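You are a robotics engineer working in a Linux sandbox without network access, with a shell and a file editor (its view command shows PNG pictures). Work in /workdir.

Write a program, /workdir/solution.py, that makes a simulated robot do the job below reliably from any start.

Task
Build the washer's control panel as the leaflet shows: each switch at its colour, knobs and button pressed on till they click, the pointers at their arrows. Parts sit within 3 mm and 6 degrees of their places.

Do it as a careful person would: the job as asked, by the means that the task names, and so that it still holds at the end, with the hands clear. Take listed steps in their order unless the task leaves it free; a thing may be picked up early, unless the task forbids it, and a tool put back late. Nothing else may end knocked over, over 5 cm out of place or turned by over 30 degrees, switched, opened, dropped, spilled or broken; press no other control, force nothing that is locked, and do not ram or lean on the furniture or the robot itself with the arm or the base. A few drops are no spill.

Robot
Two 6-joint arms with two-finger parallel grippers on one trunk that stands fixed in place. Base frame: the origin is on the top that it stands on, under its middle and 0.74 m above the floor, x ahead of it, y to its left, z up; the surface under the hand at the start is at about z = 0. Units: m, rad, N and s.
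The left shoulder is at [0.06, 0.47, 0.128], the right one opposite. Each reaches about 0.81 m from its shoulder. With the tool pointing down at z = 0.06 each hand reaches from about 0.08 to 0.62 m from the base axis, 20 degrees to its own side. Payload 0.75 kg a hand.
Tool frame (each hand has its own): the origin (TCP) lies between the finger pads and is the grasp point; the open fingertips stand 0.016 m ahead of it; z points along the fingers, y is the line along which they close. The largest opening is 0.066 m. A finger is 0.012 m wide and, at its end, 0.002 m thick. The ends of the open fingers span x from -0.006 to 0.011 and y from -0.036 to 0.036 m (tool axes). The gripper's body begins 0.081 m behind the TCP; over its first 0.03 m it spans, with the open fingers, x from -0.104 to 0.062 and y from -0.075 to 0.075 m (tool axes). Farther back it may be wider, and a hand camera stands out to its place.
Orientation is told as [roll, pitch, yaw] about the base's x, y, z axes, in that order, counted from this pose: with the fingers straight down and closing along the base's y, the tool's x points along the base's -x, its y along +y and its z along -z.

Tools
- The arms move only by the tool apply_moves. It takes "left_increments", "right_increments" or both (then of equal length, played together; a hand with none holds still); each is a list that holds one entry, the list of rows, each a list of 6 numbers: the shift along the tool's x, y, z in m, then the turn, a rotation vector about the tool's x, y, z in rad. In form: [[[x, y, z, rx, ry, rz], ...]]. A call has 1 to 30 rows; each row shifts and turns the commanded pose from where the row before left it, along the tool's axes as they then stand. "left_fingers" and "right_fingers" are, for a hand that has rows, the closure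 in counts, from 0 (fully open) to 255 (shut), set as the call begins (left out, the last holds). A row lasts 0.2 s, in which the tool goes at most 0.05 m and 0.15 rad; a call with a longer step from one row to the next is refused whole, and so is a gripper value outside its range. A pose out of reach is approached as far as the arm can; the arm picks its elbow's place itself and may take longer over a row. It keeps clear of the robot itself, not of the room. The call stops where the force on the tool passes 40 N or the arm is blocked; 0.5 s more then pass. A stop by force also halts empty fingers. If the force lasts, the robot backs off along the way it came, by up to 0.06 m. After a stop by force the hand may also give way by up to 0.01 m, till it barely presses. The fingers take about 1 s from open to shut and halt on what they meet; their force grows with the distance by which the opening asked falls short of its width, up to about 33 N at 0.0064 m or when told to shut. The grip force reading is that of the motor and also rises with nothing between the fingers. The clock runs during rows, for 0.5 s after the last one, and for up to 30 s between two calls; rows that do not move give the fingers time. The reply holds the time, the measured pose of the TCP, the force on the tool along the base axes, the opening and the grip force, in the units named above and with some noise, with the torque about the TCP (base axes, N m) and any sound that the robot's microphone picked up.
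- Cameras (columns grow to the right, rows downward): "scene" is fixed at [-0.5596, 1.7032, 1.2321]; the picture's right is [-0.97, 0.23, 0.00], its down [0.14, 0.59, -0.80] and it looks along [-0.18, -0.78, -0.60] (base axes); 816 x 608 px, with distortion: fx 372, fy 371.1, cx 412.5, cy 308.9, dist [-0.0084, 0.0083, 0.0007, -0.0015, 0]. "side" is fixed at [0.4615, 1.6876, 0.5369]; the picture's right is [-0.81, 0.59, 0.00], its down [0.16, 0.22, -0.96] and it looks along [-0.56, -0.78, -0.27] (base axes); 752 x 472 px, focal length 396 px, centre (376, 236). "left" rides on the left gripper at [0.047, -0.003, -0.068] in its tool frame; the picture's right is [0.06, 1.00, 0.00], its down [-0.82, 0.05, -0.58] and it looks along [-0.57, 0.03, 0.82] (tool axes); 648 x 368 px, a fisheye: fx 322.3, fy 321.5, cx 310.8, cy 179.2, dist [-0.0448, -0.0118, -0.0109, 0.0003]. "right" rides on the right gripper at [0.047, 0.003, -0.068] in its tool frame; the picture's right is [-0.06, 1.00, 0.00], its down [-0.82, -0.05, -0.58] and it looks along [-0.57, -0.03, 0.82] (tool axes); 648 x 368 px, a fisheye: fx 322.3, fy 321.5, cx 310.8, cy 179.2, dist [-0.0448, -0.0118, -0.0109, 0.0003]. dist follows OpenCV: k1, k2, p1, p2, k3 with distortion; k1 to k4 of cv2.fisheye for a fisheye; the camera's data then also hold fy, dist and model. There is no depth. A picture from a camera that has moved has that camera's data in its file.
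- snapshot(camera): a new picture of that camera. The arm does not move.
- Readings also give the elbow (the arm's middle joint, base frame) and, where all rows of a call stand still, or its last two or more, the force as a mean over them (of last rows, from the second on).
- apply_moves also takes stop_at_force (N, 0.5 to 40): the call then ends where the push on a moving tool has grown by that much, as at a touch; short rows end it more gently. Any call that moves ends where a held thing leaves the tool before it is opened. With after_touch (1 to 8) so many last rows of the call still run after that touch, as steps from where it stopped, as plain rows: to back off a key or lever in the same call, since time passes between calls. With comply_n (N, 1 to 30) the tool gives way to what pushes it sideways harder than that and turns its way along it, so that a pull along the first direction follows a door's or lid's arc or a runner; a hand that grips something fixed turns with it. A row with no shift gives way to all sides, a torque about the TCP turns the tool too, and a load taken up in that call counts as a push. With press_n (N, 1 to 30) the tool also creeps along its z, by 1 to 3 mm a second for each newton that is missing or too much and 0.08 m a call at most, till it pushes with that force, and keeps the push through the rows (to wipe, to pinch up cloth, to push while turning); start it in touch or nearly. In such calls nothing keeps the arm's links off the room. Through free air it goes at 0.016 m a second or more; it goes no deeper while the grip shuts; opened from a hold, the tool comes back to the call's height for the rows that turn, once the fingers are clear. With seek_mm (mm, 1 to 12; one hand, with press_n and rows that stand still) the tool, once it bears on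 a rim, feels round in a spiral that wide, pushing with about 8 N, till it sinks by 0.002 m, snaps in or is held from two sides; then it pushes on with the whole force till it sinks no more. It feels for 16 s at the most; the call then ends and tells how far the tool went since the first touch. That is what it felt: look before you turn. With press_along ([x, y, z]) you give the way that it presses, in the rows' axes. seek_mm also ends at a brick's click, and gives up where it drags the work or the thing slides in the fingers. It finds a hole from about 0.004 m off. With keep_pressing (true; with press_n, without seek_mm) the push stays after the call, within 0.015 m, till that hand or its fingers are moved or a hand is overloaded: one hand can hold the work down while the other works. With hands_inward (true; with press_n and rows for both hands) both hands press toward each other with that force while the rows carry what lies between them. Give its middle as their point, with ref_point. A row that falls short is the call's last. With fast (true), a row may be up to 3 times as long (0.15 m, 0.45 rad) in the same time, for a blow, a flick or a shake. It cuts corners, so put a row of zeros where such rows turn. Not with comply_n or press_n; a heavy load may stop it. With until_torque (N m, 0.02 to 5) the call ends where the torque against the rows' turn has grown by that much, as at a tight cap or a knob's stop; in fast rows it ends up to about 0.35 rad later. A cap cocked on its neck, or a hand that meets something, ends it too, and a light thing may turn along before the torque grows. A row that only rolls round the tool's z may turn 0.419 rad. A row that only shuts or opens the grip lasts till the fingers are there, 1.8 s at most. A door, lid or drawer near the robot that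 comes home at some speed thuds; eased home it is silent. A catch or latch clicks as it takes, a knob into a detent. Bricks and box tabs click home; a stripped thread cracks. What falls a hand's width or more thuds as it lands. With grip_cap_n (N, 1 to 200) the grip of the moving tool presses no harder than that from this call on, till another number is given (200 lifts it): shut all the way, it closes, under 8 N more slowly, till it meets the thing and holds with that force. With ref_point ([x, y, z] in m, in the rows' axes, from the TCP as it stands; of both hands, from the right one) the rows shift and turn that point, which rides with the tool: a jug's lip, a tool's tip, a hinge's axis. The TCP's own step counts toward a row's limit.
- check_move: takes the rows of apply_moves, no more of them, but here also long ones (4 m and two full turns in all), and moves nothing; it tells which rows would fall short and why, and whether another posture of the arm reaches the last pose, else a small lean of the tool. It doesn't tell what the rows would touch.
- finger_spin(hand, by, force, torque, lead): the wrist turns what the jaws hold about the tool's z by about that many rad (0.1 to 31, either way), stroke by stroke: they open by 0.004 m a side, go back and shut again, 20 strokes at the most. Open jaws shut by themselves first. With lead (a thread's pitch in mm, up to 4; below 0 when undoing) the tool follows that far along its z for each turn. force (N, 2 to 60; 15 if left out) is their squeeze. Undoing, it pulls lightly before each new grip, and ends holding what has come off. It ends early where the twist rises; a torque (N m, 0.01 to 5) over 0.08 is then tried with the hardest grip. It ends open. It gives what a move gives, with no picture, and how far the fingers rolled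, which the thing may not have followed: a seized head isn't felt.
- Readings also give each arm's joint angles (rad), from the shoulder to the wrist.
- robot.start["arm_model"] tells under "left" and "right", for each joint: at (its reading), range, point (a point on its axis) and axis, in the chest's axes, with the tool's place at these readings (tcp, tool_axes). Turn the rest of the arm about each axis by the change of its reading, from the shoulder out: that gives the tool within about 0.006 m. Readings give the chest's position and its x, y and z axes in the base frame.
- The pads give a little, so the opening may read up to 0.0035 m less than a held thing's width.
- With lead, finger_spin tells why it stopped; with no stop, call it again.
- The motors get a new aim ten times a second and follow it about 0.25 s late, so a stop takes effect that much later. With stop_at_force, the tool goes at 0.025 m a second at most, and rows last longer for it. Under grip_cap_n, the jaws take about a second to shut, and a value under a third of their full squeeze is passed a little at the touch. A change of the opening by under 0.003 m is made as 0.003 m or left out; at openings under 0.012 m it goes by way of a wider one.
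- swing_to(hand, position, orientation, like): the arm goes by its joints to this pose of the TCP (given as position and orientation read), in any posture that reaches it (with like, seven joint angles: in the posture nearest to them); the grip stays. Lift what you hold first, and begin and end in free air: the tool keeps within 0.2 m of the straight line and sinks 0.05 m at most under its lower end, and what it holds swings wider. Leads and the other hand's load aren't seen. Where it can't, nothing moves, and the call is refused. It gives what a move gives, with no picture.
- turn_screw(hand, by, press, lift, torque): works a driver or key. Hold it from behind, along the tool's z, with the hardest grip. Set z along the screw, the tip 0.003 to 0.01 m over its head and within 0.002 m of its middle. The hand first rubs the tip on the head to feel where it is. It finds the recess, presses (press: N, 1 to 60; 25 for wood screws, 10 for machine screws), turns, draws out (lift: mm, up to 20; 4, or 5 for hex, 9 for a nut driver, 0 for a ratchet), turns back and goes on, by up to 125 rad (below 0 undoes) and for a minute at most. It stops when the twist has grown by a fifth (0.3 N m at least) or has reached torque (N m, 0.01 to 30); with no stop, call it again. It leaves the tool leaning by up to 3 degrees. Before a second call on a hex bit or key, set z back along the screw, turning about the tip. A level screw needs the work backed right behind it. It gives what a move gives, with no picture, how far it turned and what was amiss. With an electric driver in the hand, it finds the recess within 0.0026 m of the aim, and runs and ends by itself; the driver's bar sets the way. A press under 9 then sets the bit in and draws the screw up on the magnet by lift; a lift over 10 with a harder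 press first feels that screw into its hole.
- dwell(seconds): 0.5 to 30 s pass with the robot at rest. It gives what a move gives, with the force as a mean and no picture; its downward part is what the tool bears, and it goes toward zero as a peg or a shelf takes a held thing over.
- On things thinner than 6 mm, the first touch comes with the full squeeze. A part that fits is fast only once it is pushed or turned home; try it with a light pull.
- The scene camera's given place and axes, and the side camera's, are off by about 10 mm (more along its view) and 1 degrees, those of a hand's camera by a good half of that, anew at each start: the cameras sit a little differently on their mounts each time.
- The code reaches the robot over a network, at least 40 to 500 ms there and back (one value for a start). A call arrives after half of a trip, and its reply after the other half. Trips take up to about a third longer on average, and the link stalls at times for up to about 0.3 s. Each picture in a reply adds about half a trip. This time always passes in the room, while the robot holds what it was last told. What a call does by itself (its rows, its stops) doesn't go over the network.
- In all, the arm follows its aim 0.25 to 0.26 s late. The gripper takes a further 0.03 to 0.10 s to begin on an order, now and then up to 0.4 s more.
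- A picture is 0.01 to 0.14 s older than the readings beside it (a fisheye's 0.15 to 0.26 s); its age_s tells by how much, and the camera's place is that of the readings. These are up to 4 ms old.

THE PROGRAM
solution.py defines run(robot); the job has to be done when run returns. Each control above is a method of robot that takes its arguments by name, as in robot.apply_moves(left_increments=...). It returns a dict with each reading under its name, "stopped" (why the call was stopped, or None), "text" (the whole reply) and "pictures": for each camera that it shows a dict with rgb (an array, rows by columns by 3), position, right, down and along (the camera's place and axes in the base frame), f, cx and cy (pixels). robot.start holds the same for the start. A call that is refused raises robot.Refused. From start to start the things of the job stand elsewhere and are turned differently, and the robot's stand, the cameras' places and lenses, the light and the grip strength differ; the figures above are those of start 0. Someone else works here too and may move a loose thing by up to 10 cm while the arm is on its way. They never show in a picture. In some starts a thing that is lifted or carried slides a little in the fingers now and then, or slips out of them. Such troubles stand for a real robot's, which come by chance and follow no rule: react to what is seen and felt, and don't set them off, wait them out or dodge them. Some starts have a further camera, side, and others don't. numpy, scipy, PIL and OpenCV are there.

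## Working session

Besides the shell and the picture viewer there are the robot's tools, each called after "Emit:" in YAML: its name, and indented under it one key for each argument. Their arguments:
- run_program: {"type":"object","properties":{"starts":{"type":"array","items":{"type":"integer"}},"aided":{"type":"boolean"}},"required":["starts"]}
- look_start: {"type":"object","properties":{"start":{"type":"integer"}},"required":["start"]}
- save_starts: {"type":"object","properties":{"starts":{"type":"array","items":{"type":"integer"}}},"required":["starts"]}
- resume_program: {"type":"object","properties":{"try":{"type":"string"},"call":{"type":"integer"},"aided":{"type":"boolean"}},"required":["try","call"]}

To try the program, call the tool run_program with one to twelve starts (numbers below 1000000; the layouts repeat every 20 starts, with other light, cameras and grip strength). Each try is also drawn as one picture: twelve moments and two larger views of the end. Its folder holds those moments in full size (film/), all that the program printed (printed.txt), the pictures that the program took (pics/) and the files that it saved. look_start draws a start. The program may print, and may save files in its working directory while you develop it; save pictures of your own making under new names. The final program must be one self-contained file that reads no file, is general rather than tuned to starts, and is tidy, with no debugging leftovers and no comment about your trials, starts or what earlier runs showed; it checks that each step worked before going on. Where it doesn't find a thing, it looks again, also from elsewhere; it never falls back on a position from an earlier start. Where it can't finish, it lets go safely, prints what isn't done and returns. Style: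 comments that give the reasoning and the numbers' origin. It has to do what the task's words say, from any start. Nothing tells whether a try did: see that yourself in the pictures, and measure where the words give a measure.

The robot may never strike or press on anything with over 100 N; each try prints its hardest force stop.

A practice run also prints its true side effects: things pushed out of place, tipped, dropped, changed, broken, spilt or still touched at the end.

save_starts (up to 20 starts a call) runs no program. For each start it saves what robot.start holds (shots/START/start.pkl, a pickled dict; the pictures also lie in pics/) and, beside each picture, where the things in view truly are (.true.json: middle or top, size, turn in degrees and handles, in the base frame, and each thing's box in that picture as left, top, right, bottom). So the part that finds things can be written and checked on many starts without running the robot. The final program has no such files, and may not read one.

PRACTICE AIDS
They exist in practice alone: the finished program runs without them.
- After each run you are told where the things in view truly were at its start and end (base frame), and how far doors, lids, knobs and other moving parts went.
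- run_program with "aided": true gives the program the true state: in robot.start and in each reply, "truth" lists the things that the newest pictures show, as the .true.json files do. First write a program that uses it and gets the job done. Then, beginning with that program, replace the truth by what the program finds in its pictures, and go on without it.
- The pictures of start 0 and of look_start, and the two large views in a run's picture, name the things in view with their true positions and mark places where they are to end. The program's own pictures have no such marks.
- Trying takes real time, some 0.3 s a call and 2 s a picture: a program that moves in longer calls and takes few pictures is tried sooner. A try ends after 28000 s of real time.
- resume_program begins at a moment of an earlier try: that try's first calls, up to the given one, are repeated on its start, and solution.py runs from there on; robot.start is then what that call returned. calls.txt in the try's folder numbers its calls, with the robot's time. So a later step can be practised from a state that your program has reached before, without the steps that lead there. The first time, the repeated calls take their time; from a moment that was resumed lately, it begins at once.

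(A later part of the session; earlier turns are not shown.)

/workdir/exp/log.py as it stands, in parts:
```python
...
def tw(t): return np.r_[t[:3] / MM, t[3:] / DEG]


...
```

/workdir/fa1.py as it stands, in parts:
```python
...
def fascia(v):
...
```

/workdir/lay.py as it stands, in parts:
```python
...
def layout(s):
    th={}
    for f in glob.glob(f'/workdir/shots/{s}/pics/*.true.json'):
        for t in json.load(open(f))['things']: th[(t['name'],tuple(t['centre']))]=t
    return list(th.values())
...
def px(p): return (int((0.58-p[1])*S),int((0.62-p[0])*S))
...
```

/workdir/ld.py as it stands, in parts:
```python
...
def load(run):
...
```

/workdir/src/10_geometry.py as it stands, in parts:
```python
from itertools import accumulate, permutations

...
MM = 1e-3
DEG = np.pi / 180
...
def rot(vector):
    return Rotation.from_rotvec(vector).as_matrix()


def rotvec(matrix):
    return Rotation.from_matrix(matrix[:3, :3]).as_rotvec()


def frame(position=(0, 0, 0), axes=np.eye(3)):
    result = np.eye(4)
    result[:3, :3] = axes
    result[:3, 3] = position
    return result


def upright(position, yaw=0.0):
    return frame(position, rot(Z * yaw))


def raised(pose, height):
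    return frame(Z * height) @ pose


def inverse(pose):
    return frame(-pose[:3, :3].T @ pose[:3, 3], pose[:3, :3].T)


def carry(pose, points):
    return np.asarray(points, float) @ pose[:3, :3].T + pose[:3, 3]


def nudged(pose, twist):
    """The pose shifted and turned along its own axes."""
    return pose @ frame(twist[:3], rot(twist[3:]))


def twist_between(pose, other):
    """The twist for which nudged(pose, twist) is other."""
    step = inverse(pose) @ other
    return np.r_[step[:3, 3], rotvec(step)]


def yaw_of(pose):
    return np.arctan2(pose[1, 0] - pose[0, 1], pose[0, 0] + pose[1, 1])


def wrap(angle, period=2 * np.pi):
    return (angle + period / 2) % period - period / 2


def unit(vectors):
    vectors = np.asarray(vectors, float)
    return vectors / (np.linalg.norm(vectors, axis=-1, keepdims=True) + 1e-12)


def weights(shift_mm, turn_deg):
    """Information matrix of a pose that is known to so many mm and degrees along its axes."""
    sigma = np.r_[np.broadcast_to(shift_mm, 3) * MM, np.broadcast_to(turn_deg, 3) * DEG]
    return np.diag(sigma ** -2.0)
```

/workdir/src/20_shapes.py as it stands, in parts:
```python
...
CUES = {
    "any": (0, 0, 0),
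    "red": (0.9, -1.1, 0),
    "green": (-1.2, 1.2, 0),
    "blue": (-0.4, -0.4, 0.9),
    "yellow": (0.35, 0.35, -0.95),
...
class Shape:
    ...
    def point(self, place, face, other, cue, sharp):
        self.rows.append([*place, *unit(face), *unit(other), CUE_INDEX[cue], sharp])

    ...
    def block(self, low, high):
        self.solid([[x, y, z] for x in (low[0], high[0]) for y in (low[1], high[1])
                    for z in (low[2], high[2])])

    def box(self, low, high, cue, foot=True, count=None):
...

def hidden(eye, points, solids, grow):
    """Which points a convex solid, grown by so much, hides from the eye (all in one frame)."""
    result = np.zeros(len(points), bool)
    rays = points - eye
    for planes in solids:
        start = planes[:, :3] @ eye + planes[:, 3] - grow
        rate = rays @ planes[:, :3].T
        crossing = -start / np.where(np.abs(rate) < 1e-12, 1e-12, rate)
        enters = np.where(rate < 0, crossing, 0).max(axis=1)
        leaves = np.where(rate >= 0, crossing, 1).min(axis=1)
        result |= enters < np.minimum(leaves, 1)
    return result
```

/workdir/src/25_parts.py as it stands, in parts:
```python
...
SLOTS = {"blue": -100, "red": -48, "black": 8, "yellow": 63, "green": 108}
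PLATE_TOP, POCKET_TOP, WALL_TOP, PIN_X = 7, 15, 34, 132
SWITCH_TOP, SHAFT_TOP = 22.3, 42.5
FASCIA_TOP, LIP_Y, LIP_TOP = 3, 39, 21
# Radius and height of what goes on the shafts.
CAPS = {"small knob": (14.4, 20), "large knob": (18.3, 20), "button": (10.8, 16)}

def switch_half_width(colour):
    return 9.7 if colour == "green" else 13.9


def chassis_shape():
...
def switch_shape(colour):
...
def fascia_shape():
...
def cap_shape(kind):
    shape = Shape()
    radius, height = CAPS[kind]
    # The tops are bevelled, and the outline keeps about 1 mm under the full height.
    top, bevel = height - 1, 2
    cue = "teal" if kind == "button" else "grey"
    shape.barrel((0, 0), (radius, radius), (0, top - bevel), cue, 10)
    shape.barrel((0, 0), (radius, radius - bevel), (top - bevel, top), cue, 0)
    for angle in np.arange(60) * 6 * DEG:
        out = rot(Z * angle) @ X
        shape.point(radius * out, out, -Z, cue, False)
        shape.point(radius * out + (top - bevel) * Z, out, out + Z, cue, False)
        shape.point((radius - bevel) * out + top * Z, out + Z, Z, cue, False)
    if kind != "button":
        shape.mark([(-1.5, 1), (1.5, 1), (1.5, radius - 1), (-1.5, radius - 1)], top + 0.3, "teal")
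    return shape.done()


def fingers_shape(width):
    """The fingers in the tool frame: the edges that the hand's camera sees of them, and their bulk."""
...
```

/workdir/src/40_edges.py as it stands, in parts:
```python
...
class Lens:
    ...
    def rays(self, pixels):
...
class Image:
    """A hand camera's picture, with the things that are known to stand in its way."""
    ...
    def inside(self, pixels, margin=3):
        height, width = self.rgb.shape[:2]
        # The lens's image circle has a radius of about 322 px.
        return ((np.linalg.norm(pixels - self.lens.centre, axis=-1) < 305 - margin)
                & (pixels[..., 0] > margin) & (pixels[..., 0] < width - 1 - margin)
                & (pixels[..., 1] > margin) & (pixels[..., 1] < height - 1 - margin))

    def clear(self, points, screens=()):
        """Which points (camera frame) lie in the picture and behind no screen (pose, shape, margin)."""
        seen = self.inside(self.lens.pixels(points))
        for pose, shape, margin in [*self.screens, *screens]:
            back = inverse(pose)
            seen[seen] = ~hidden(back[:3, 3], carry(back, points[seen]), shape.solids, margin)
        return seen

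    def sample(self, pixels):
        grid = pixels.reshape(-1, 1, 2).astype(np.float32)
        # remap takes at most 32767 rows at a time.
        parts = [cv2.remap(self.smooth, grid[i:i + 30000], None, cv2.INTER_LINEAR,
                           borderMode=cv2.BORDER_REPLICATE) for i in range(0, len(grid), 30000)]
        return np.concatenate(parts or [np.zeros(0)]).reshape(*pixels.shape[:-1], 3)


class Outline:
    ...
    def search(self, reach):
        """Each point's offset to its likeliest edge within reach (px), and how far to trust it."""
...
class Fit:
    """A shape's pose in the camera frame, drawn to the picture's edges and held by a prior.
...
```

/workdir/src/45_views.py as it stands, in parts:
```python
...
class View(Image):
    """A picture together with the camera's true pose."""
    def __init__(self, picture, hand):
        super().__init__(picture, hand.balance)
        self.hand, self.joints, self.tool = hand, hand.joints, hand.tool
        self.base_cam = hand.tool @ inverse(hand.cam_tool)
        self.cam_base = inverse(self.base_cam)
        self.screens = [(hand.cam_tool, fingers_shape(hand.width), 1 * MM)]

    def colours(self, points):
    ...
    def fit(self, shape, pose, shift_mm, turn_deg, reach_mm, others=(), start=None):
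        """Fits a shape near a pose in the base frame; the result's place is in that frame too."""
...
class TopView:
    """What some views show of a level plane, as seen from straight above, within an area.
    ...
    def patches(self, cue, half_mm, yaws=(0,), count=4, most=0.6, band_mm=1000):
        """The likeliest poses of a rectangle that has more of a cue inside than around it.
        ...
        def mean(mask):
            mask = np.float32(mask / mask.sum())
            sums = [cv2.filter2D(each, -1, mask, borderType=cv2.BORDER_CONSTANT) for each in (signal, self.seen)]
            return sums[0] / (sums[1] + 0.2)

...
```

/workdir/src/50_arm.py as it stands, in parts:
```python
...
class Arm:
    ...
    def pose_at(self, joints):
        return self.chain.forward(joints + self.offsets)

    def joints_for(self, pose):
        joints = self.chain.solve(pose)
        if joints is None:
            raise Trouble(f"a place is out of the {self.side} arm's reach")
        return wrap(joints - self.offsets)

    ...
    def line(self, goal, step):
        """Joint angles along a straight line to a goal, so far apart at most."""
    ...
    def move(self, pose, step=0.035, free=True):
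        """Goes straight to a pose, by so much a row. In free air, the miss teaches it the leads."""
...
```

```bash
cd /workdir && python3 - <<'E'
p='/workdir/src/25_parts.py'; s=open(p).read()
s=s.replace('"small knob": (14.4, 20), "large knob": (18.3, 20), "button": (10.8, 16)','"small knob": (14.3, 20), "large knob": (18.25, 20), "button": (10.75, 16)')
s=s.replace('''        shape.point((radius - bevel) * out + top * Z, out + Z, Z, cue, False)
''','''        shape.point((radius - bevel) * out + top * Z, out + Z, Z, cue, False)
        # On the near side the bright top sets off against the shaded flank.
        shape.point(radius * out + (top - bevel) * Z, out, out + Z, "any", True)
''')
s=s.rstrip()+'''


def hand_shape(width):
    """All of the hand that could bump into something, in the tool frame."""
    shape = fingers_shape(width)
    shape.block((-104, -75, -111), (62, 75, -81))
    shape.block((-125, -75, -160), (75, 75, -111))
    # The camera's housing, taken as 40 mm across.
    shape.block((30, -24, -90), (66, 24, -56))
    return shape


'''
open(p,'w').write(s)

p='/workdir/src/20_shapes.py'; s=open(p).read()
s=s.replace('''def hidden(eye''','''def clearance(shape, pose, points):
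    """How far the nearest of some points is from a shape's solids; below zero if it is inside."""
    points = carry(inverse(pose), points)
    return min((points @ planes[:, :3].T + planes[:, 3]).max(axis=1).min() for planes in shape.solids)


def hidden(eye''')
open(p,'w').write(s)

p='/workdir/src/45_views.py'; s=open(p).read()
s=s.replace('''        self.hand, self.joints, self.tool = hand, hand.joints, hand.tool
        self.base_cam = hand.tool @ inverse(hand.cam_tool)
        self.cam_base = inverse(self.base_cam)
        self.screens = [(hand.cam_tool, fingers_shape(hand.width), 1 * MM)]
''','''        self.hand, self.joints = hand, hand.joints
        self.screens = [(hand.cam_tool, fingers_shape(hand.width), 1 * MM)]
        self.place()

    def place(self):
        """Works out where the camera was, by the hand's present calibration."""
        self.base_cam = self.hand.pose_at(self.joints) @ inverse(self.hand.cam_tool)
        self.cam_base = inverse(self.base_cam)
''')
open(p,'w').write(s)
E
cat > src/47_things.py <<'E'
# ---------------------------------------------------------------------------
# The things of the job: how each is found in a picture, held and seated
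# ---------------------------------------------------------------------------

# Where things can lie: between the mast and the leaflet, and short of the wall on the right.
BENCH = np.array([[0.06, -0.56], [0.54, 0.6]])
# Right fits find half of the expected edges or more, wrong ones about a third.
GOOD_MATCH = 0.5
DOWN = np.diag([-1.0, 1, -1])
# The middle of that part of the pads which does the holding, in the tool frame.
PAD = np.array([0.003, 0, 0.010])
# Leaning the hand gains up to 0.09 m of reach; any more and its body comes down on the shafts.
TILTS = np.array([0, 9, -9, 17, -17, 25, -25]) * DEG


def grasp_at(point_mm, turn, tilt):
    """The tool's pose on a part: the pads at a point, closing along a turned y, the hand leaning about that line."""
    return frame(np.array(point_mm) * MM, rot(Z * turn) @ rot(Y * tilt) @ DOWN) @ frame(-PAD)


class Part:
    """A thing of the job: its shape and, once seen, its pose in the base frame.

    seat is its place in the chassis's frame, rim the height above that from which it is guided
    (or stopped), width what lies between the fingers and half its footprint's half sizes.
    """

    def __init__(self, name, shape, seat_mm, rim_mm, width_mm, half_mm):
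        self.name, self.shape = name, shape
        self.seat, self.half = frame(np.array(seat_mm) * MM), np.array(half_mm) * MM
        self.rim, self.width = rim_mm * MM, width_mm * MM
        self.pose, self.fitted = None, False

    def covers(self, pose, margin):
        return np.all(np.abs((inverse(self.pose) @ pose)[:2, 3]) < self.half + margin)

    def spot(self, view, area, others):
        """The fits of this part wherever in an area the view hints at it and no other part is."""
        return [self.fit_loose(view, guess, others) for guess in self.guesses(view, area)
                if not any(other.covers(guess, 3 * MM) for other in others)]

    def fit_loose(self, view, guess, others):
        return view.fit(self.shape, guess, [6, 6, 2], [1, 1, 20], 5, others)

    def fit_held(self, view, pose):
        """It may have slid in the fingers, so the fit sets out from all round the expected pose."""
        starts = [frame(shift * MM) @ pose for shift in [0 * Z, -4 * Z, *(3 * rot(np.outer(range(4), Z) * 90 * DEG) @ X)]]
        return best_of(view.fit(self.shape, pose, [3, 3, 1.5], 3, 3, start=start) for start in starts)


def best_of(fits):
    return max(fits, key=lambda fit: fit.worth, default=None)


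# A small part stands on the bench or on a tray's floor, which is 4 mm higher.
FLOOR = 2 * MM


class Switch(Part):
    def __init__(self, colour):
        super().__init__(f"{colour} switch", switch_shape(colour), (SLOTS[colour], 0, PLATE_TOP),
                         POCKET_TOP - PLATE_TOP, 23.4, (switch_half_width(colour), 12))
        self.colour = colour
        # The fingertips keep 3.5 mm above the pocket's rim.
        self.grasps = [grasp_at((0, 0, 17.5), turn, tilt) for turn in (0, np.pi) for tilt in TILTS]

    def guesses(self, view, area):
        seeds = TopView([view], 0.015, area, 0.03).patches(self.colour, (13, 13), count=3)
        return [seed @ upright(Z * FLOOR, yaw) for seed in seeds for yaw in np.arange(12) * 30 * DEG]


class Cap(Part):
    """A knob or the button."""

    def __init__(self, kind, colour):
        radius, height = CAPS[kind]
        # Pressed home, it keeps 1 mm above the fascia.
        seat = WALL_TOP + FASCIA_TOP + 1
        super().__init__(kind, cap_shape(kind), (SLOTS[colour], 0, seat), PLATE_TOP + SHAFT_TOP - seat,
                         2 * radius, (radius, radius))
        self.radius, self.height = radius * MM, height * MM
        self.grasps = [grasp_at((0, 0, height - 5.5), turn, tilt) for turn in np.arange(24) * 15 * DEG for tilt in TILTS]

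    def guesses(self, view, area):
        cue = "teal" if self.name == "button" else "grey"
        seeds = TopView([view], 0.014, area, 0.04).patches(cue, self.half / MM, count=10, most=0.4)
        return [self.pointing(view, raised(seed, FLOOR)) for seed in seeds]

    def fit_loose(self, view, guess, others):
        first = super().fit_loose(view, guess, others)
        return view.fit(self.shape, self.pointing(view, first.place), 2, [1, 1, 5], 1, others)

    def pointing(self, view, pose):
        """The pose, turned so that its y runs along the teal pointer. The button has none."""
        if self.name == "button":
            return pose
        angles = np.arange(90) * 4 * DEG
        lines = rot(np.outer(angles, Z)) @ Y
        points = lines[:, None] * np.linspace(0.3, 0.85, 8)[:, None] * self.radius + Z * (self.height - 0.7 * MM)
        teal = (view.colours(carry(pose, points)) @ CUES["teal"]).mean(axis=1)
        peak = np.maximum(teal - (teal.max() + np.median(teal)) / 2, 0)
        return pose @ upright([0, 0, 0], np.angle(peak @ np.exp(1j * angles)))


class Fascia(Part):
    def __init__(self):
        # Its holes pass the shafts with 2 mm to spare; the chassis's pins, 8 mm high, are the close fit.
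        super().__init__("fascia", fascia_shape(), (0, 0, WALL_TOP), 8, 5.8, (140, 42))
        self.grasps = [grasp_at((0, LIP_Y, 13), turn, tilt) for turn in (0, np.pi) for tilt in TILTS]

    def guesses(self, view, area):
        seeds = TopView([view], 0.015, area, 0.16).patches("grey", (140, 43), np.arange(24) * 7.5 * DEG, 3, 0.35)
        # It lies on two sticks, 14 mm up, or has slid off them with its lip down.
        return [seed @ upright([0, 0, 0.014], yaw) @ frame([x, 0, 0], rot(-X * tilt))
                for seed in seeds for yaw in (0, np.pi) for tilt in (0, 18 * DEG) for x in (-0.012, 0, 0.012)]

    def fit_loose(self, view, guess, others):
        return view.fit(self.shape, guess, [15, 8, 5], [8, 3, 6], 12, others)


class Chassis(Part):
    def __init__(self):
        super().__init__("chassis", chassis_shape(), (0, 0, 0), 0, 10.4, (138, 46))
        self.fitted = True

    def guesses(self, view, area):
        """Any two of the coloured patches fix a pose. Their true spacing also corrects the camera's height."""
        top, eye = TopView([view], PLATE_TOP * MM, area + [[-0.1], [0.1]], 0.03), view.base_cam[:3, 3]
        found = [(SLOTS[colour] * MM, raised(seed, PLATE_TOP * MM)[:3, 3])
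                 for colour in ("blue", "red", "yellow", "green") for seed in top.patches(colour, (11, 11), count=3)]
        poses = []
        for (x, first), (other_x, second) in permutations(found, 2):
            scale = (other_x - x) / (np.linalg.norm(second - first) + 1e-9)
            if 0.75 < scale < 1.35:
                middle = upright(eye + scale * ((first + second) / 2 - eye), np.arctan2(*(second - first)[1::-1]))
                poses.append(middle @ frame([-(x + other_x) / 2, 31 * MM, -PLATE_TOP * MM]))
        return poses

    def fit_loose(self, view, guess, others):
        return view.fit(self.shape, guess, 15, 5, 9, others)


def tray_rim(views, area):
    """Points along the rim of the tray that stands in an area: 310 by 250 mm and 14 mm high."""
    found = TopView(views, 0.012, area, 0.17).patches("beige", (154, 124), np.arange(-12, 13, 1.5) * DEG, 1, 0.15, 12)
    corners = np.array([(1, 1, 1), (-1, 1, 1), (-1, -1, 1), (1, -1, 1), (1, 1, 1)]) * [0.154, 0.124, 0.014]
    rim = np.concatenate([np.linspace(*ends, 60) for ends in zip(corners, corners[1:])])
    note("tray", [(pose[:2, 3] * 1e3, yaw_of(pose) / DEG) for pose in found])  # dev
    return carry(found[0], rim) if found else np.zeros((0, 3))


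E
sed -i '/^DOWN = np.diag/d' src/50_arm.py
cat > src/60_hand.py <<'E'
# ---------------------------------------------------------------------------
# A hand with its camera
# ---------------------------------------------------------------------------

# At this height of the TCP, a held part passes 20 mm above the tallest thing on the bench.
ALOFT = 0.105
# Upper arm and forearm add up to 0.606 m. Toward that stretch the joints' friction shows as more
# and more force (24 N at 0.54 m, 33 N at 0.575 m), till the robot stops for it.
EASY_STRETCH, WORK_STRETCH, MOST_STRETCH = 0.5, 0.555, 0.585


def viewpoint(target, heading, elevation, distance):
    """The tool pose from which the camera looks at a point: toward a heading and so steeply down."""
    # With the tool upright the camera looks 55 degrees down, toward the tool's -x.
    axes = rot(Z * heading) @ rot(Y * (elevation - 55 * DEG)) @ DOWN
    return frame(target - axes @ (distance * np.array([-0.57, 0, 0.82]) + [0.047, 0, -0.068]), axes)


def aloft(pose):
    return raised(pose, max(0, ALOFT - pose[2, 3]))


class Hand(Arm):
    def __init__(self, robot, side):
        super().__init__(robot, side)
        self.sign = 1 if side == "left" else -1
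        picture = robot.start["pictures"][side]
        axes = rot(rotvec(np.transpose([picture["right"], picture["down"], picture["along"]])))
        self.cam_tool = self.mount = inverse(frame(picture["position"], axes)) @ self.tool
        self.balance = 1.0
        self.parked = False

    def reaches(self, pose, stretch=MOST_STRETCH):
        """Whether the arm gets there with some travel left in each joint and the wrist well bent."""
        joints = self.chain.solve(pose) if self.stretch(pose) < stretch else None
        if joints is None:
            return False
        joints = wrap(joints - self.offsets)
        low, high = self.chain.limits.T
        return bool(np.all((joints > low + 0.12) & (joints < high - 0.12)) and joints[4] > 0.3 and abs(joints[3]) < 1.4)

    def travel(self, pose, roomy=False):
        """Goes to a pose over the top of everything. Tells whether it got there."""
        self.parked = False
        route = [aloft(self.tool), aloft(pose), pose]
        roll = self.joints_for(route[1])[5]
        # The hand's body sweeps 0.13 m, so near the mast or the leaflet it doesn't turn far.
        cramped = any(np.hypot(*each[:2, 3]) < 0.22 or each[0, 3] > 0.42 for each in route)
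        if abs(roll - self.joints[5]) > 0.8 and (roomy or cramped):
            middle = self.joints_for(frame([0.3, 0.2 * self.sign, max(route[0][2, 3], route[1][2, 3])], DOWN))
            route[1:1] = [self.pose_at(np.r_[middle[:5], each]) for each in (self.joints[5], roll)]
        last = self.tool
        for each in route:
            if np.abs(each - last).max() > 1e-9 and not self.move(each, 0.015 if last[2, 3] < ALOFT - 1e-6 else 0.035):
                return False
            last = each
        return True

    def park(self):
        """Goes to its own side, out of the other hand's way."""
        if not self.parked:
            self.parked = self.travel(frame([0.33, 0.36 * self.sign, 0.2], DOWN))

    def snapshot(self):
        return self.robot.snapshot(camera=self.side)["pictures"][self.side]

    def look(self):
        return View(self.snapshot(), self)

    def tune_camera(self):
        """Finds the colour cast from the bench's wood, and how the camera sits from the fingers' outline.

        Tells whether the outline was clear enough for that.
        """
        picture = self.snapshot()
        self.balance = 1.0
        view = View(picture, self)
        pixels = np.mgrid[5:view.rgb.shape[1]:6, 5:view.rgb.shape[0]:6].reshape(2, -1).T.astype(float)
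        colours = view.sample(pixels[view.clear(0.3 * view.lens.rays(pixels))])
        colours = colours[colours.sum(1) > 0.6 * np.median(colours.sum(1))]
        warmth = (colours[:, 0] - colours[:, 2]) / (colours.sum(1) + 30)
        # Under white light the wood's red, green and blue stand as 1.12 to 1 to 0.81.
        self.balance = 140 * np.array([1.12, 1, 0.81]) / np.median(colours[warmth > np.percentile(warmth, 40)], axis=0)
        image, fingers = Image(picture, self.balance), fingers_shape(self.width)
        best = best_of(Fit(image, fingers, nudged(self.mount, np.r_[x, y, 0, 0, 0, 0] * MM), self.mount,
                           weights(4.5, 0.5), (24, 16, 8, 4, 2, 2)) for x in (-5, 0, 5) for y in (-5, 0, 5))
        note("fingers", self.side, best.match, tw(twist_between(self.mount, best.pose)), self.balance * 100)  # dev
        if best.match > GOOD_MATCH:
            self.cam_tool = self.mount = best.pose
        return best.match > GOOD_MATCH


class Calibration:
    """Finds both arms' joint offsets from sightings of the chassis, which has to lie still and flat.

    A rest is one of the places where the chassis has lain.
    """

    def __init__(self, hands):
        self.hands = hands
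        self.rests, self.sightings = [], []

    def count(self, hand):
        return sum(sighting[0] is hand for sighting in self.sightings)

    def add(self, fit):
        """Takes in a sighting, and gives the chassis's pose."""
        hand = fit.view.hand
        # Till a hand has three sightings, it places things up to 40 mm off.
        limit = 0.012 if self.count(hand) >= 3 else 0.06
        if not self.rests or np.abs(carry(fit.place, ENDS) - carry(self.rests[-1], ENDS))[:, :2].max() > limit:
            self.moved(fit.place)
        # The readings' noise adds 0.25 mm and 0.08 degrees to what the picture leaves open.
        spread = np.linalg.inv(fit.information + weights(30, 10)) + np.linalg.inv(weights(0.25, 0.08))
        self.sightings.append((hand, fit.view.joints, fit.pose, np.linalg.cholesky(np.linalg.inv(spread)).T,
                               len(self.rests) - 1))
        self.solve()
        return self.rests[-1]

    def moved(self, pose):
        self.rests.append(upright(pose[:3, 3] * [1, 1, 0], yaw_of(pose)))

    def solve(self):
        guesses = list(self.rests)
        # The likely sizes of a hand's joint offsets and of its mount's error; then those of a rest's change.
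        sizes = np.r_[np.array([1, 0.7, 0.7, 3, 3, 3]) * DEG, np.full(3, 0.5 * MM), np.full(3, 0.35 * DEG)]
        scale = np.r_[sizes, sizes, np.tile([0.05, 0.05, 0.3 * MM, 20 * DEG], len(guesses))]

        def misfit(unknowns):
            values = unknowns * scale
            for hand, own in zip(self.hands, values[:24].reshape(2, 12)):
                hand.offsets, hand.cam_tool = own[:6], nudged(hand.mount, own[6:])
            self.rests = [upright(guess[:3, 3] * [1, 1, 0] + change[:3], yaw_of(guess) + change[3])
                          for guess, change in zip(guesses, values[24:].reshape(-1, 4))]
            errors = []
            for hand, joints, pose, whiten, rest in self.sightings:
                error = whiten @ twist_between(pose, hand.cam_tool @ inverse(hand.pose_at(joints)) @ self.rests[rest])
                # A wrong sighting must not pull hard.
                errors.append(error / (1 + error @ error / 30) ** 0.25)
            return np.concatenate([*errors, unknowns])

        start = np.zeros(len(scale))
        start[:24] = np.ravel([np.r_[hand.offsets, twist_between(hand.mount, hand.cam_tool)] for hand in self.hands]) / scale[:24]
        result = least_squares(misfit, start, max_nfev=6)
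        misfit(result.x)
        note("calibrated", len(self.sightings), len(self.rests), "cost", result.cost, *[hand.offsets / DEG for hand in self.hands])  # dev


ENDS = np.array([[-0.14, 0, 0], [0.14, 0, 0]])


E
cat > src/70_plan.py <<'E'
# ---------------------------------------------------------------------------
# Sliding the chassis into an arm's reach
#
# The chassis weighs more than the hands may carry, so a hand takes it by an end wall and slides
# it. Places of the chassis are rows of x, y and yaw.
# ---------------------------------------------------------------------------

# The wall is held beside the switch, with the pads this high (mm).
HITCH = np.array([132.5, 27, 26])
# Friction acts at the corners, about this far from the middle.
FRICTION_RADIUS = 0.13
STRIDE = 0.015
# The hand's body needs so much room from the mast's axis.
MAST_ROOM = 0.135
# From the pads to the wrist.
HAND_LENGTH = 0.21


def spin(vectors, yaws):
    cos, sin = np.cos(yaws), np.sin(yaws)
    x, y = vectors[..., 0], vectors[..., 1]
    return np.stack([cos * x - sin * y, sin * x + cos * y], axis=-1)


def shortfall(hand, places, point, lean, tilt):
    """By how much (m) the hand misses working at a point of the chassis, or has to spare if below zero.

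    It leans toward its shoulder by the tilt: along a direction of the chassis, or along any if that is None.
    """
    spot = places[:, :2] + spin(point, places[:, 2])
    away = spot - hand.chain.shoulder[:2]
    along = unit(away) if lean is None else spin(lean, places[:, 2])
    away = away - along * np.sign((along * away).sum(1, keepdims=True)) * HAND_LENGTH * np.sin(tilt)
    stretch = np.hypot(np.linalg.norm(away, axis=1), point[2] + HAND_LENGTH * np.cos(tilt) - hand.chain.shoulder[2])
    return np.maximum(stretch - WORK_STRETCH, MAST_ROOM - np.linalg.norm(spot, axis=1))


def shortfalls(hand, places, parts, tilt):
    """The same for each of some parts at their seats. Only a round part can be held from any side."""
    return np.array([shortfall(hand, places, carry(part.seat @ part.grasps[0], PAD),
                               None if isinstance(part, Cap) else X, tilt) for part in parts])


def slid(places, hitch, shift):
    """The places after the hitch has been pulled by a small shift; the chassis follows like a trailer."""
    arm = spin(hitch, places[:, 2])
    turn = (arm[:, 0] * shift[..., 1] - arm[:, 1] * shift[..., 0]) / (FRICTION_RADIUS ** 2 + (arm ** 2).sum(1))
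    yaws = places[:, 2] + turn
    return np.c_[places[:, :2] + arm + shift - spin(hitch, yaws), yaws]


def room(places, obstacles):
    """How far the chassis is from the nearest obstacle (rows of x and y), or from the bench's front and the leaflet."""
    local = np.abs(spin(obstacles - places[:, None, :2], -places[:, 2:])) - [0.14, 0.046]
    depth = np.abs(np.cos(places[:, 2])) * 0.14 + np.abs(np.sin(places[:, 2])) * 0.046
    return np.minimum(local.max(axis=2).min(axis=1), np.minimum(places[:, 0] - depth - 0.03, 0.49 - places[:, 0] - depth))


def slides_from(places, hands, obstacles):
    """All free slides from some places. Yields them in batches: hand, hitch, origins, shifts and end places."""
    headings = spin(X * STRIDE, np.arange(24) * 15 * DEG)
    # A slide keeps 12 mm from everything, or at least gets no nearer than it began.
    needed = np.minimum(room(places, obstacles) - 1 * MM, 12 * MM)
    for hand, end, side in product(hands, (-1, 1), (-1, 1)):
        hitch = HITCH * [end, side, 1] * MM

        def held(rows):
            # Leaning in over the chassis, the fingers would hit a shaft; upright they may stand on either side.
            outward = side * (spin(Y, rows[:, 2]) * (hand.chain.shoulder[:2] - rows[:, :2])).sum(1) > 0
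            return shortfall(hand, rows, hitch, Y, 0) * ~outward + shortfall(hand, rows, hitch, Y, TILTS.max()) * outward < 0

        origins = np.repeat(np.flatnonzero(held(places)), len(headings))
        shifts, ends = np.resize(headings, (len(origins), 2)), places[origins]
        for count in range(1, 15):
            ends = slid(ends, hitch, shifts)
            free = held(ends) & (room(ends, obstacles) > needed[origins])
            origins, shifts, ends = origins[free], shifts[free], ends[free]
            if not len(ends):
                break
            yield hand, hitch, origins, shifts * count, ends


def plan_slides(place, worker, parts, hands, obstacles):
    """The fewest slides (hand, hitch, shift) after which the worker reaches the seats of all these parts.

    It is a beam search. If it finds no way, it gives the one that came nearest, and by how much that misses.
    """
    places, plans, lengths = place[None], [[]], np.zeros(1)
    nearest = (np.inf, [])
    for _ in range(4):
        batches = list(slides_from(places, hands, obstacles))
        if not batches:
            break
        owners = np.concatenate([np.full(len(batch[2]), index) for index, batch in enumerate(batches)])
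        origins, shifts, ends = (np.concatenate([batch[column] for batch in batches]) for column in (2, 3, 4))
        gone = lengths[origins] + np.linalg.norm(shifts, axis=1)
        # The aim is 10 mm to spare; beyond that, the less the hand has to lean the better.
        miss = np.maximum(shortfalls(worker, ends, parts, TILTS.max()) + 0.01, 0).sum(axis=0)
        strain = np.maximum(shortfalls(worker, ends, parts, 9 * DEG) + 0.02, 0).max(axis=0)
        order = np.argsort(miss + 0.3 * strain + 0.02 * gone + 0.01 * (miss > 0))
        # One from each coarse cell keeps the beam varied.
        firsts = np.unique((ends[order] / [0.025, 0.025, 12 * DEG]).round(), axis=0, return_index=True)[1]
        kept = order[np.sort(firsts)[:60]]
        plans = [plans[origins[index]] + [(*batches[owners[index]][:2], shifts[index])] for index in kept]
        places, lengths = ends[kept], gone[kept]
        if miss[kept[0]] < nearest[0] - 0.005 or miss[kept[0]] == 0:
            nearest = (miss[kept[0]], plans[0])
        if nearest[0] == 0:
            break
    return nearest


E
sed -i 's/from itertools import accumulate, permutations/from itertools import accumulate, permutations, product/' src/10_geometry.py
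cat > t3.py <<'E'
from dev import *
import lay
def note(*a): pass
st=pickle.load(open('shots/0/start.pkl','rb'))
class R0: start=st
L,R=H=[Hand(R0,s) for s in('left','right')]
SW=[Switch(c) for c in SLOTS]; CP=[Fascia()]+[Cap(k,c) for k,c in zip(('small knob','small knob','large knob','small knob','button'),SLOTS)]
def obst(T,skip):
    P=[spin(X*0.045,np.arange(12)*30*DEG)]
    for t in T:
        n=t['name']
        if 'tray' in n or 'fascia' in n:
            c=np.array([(1,1),(-1,1),(-1,-1),(1,-1),(1,1)])*t['size'][:2]/2
            P.append(spin(np.concatenate([np.linspace(a,b,20) for a,b in zip(c,c[1:])]),t['yaw']*DEG)+t['centre'][:2])
        elif ('switch' in n or 'knob' in n or 'button' in n) and not any(s in n for s in skip):
            P.append(spin(X*max(t['size'][:2])/2,np.arange(8)*45*DEG)+t['centre'][:2])
    P=np.concatenate(P); return P[np.abs(P[:,1])<0.35]
ims=[]
for s in range(20):
    T=lay.layout(s); c=[t for t in T if 'chassis' in t['name']][0]; place=np.r_[c['centre'][:2],c['yaw']*DEG]; im=lay.top(s); txt=f'{s}: '
    for hand,parts,skip,col in((L,SW,[],(255,128,0)),(R,CP,['switch'],(0,128,255))):
        if shortfalls(hand,place[None],parts,25*DEG).max()<0: txt+='ok (%d) | '%(1e3*shortfalls(hand,place[None],parts,9*DEG).max()); continue
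        t0=time.time(); miss,plan=plan_slides(place,hand,parts,H,obst(T,skip))
        for h,hitch,shift in plan:
            n=round(np.linalg.norm(shift)/STRIDE); a=place[:2]+spin(hitch,place[2])
            for k in range(n): place=slid(place[None],hitch,shift/n)[0]
            lay.box(im,place,np.array([.276,.092]),place[2]/DEG,col); cv2.arrowedLine(im,lay.px(a),lay.px(a+shift),(255,0,0) if h is L else (0,0,255),2); txt+='%s%d '%(h.side[0],n*15)
        txt+='miss %d (%d) %.1fs | '%(miss*1e3,1e3*shortfalls(hand,place[None],parts,9*DEG).max(),time.time()-t0)
    print(txt); ims.append(im)
cv2.imwrite('v/a.png',np.vstack([np.hstack(ims[i:i+4]) for i in range(0,20,4)]))
E
python3 t3.py
```

```text
0: ok (-54) | l135 l30 miss 0 (44) 0.5s | 
1: ok (23) | ok (48) | 
2: l180 miss 0 (-23) 0.0s | ok (50) | 
3: ok (-31) | l105 l120 miss 0 (10) 0.9s | 
4: ok (-70) | l150 l105 miss 0 (7) 1.2s | 
5: ok (-23) | l180 miss 0 (-16) 0.0s | 
6: r195 miss 0 (-1) 0.0s | ok (13) | 
7: r75 miss 0 (-21) 0.0s | ok (8) | 
8: ok (-55) | l135 miss 0 (-11) 0.1s | 
9: ok (-36) | l210 miss 0 (-6) 0.0s | 
10: ok (-45) | l90 miss 0 (14) 0.0s | 
11: ok (8) | l165 r75 miss 0 (-21) 1.1s | 
12: ok (-43) | l135 miss 0 (3) 0.0s | 
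13: ok (-5) | r180 miss 0 (25) 0.0s | 
14: ok (-15) | l180 miss 0 (12) 0.0s | 
15: ok (-64) | r210 miss 0 (30) 0.0s | 
16: ok (-7) | r90 miss 0 (-15) 0.0s | 
17: ok (-40) | l120 l150 miss 0 (-18) 1.0s | 
18: ok (-1) | ok (37) | 
19: ok (-78) | l135 l90 miss 0 (16) 1.1s | 
```

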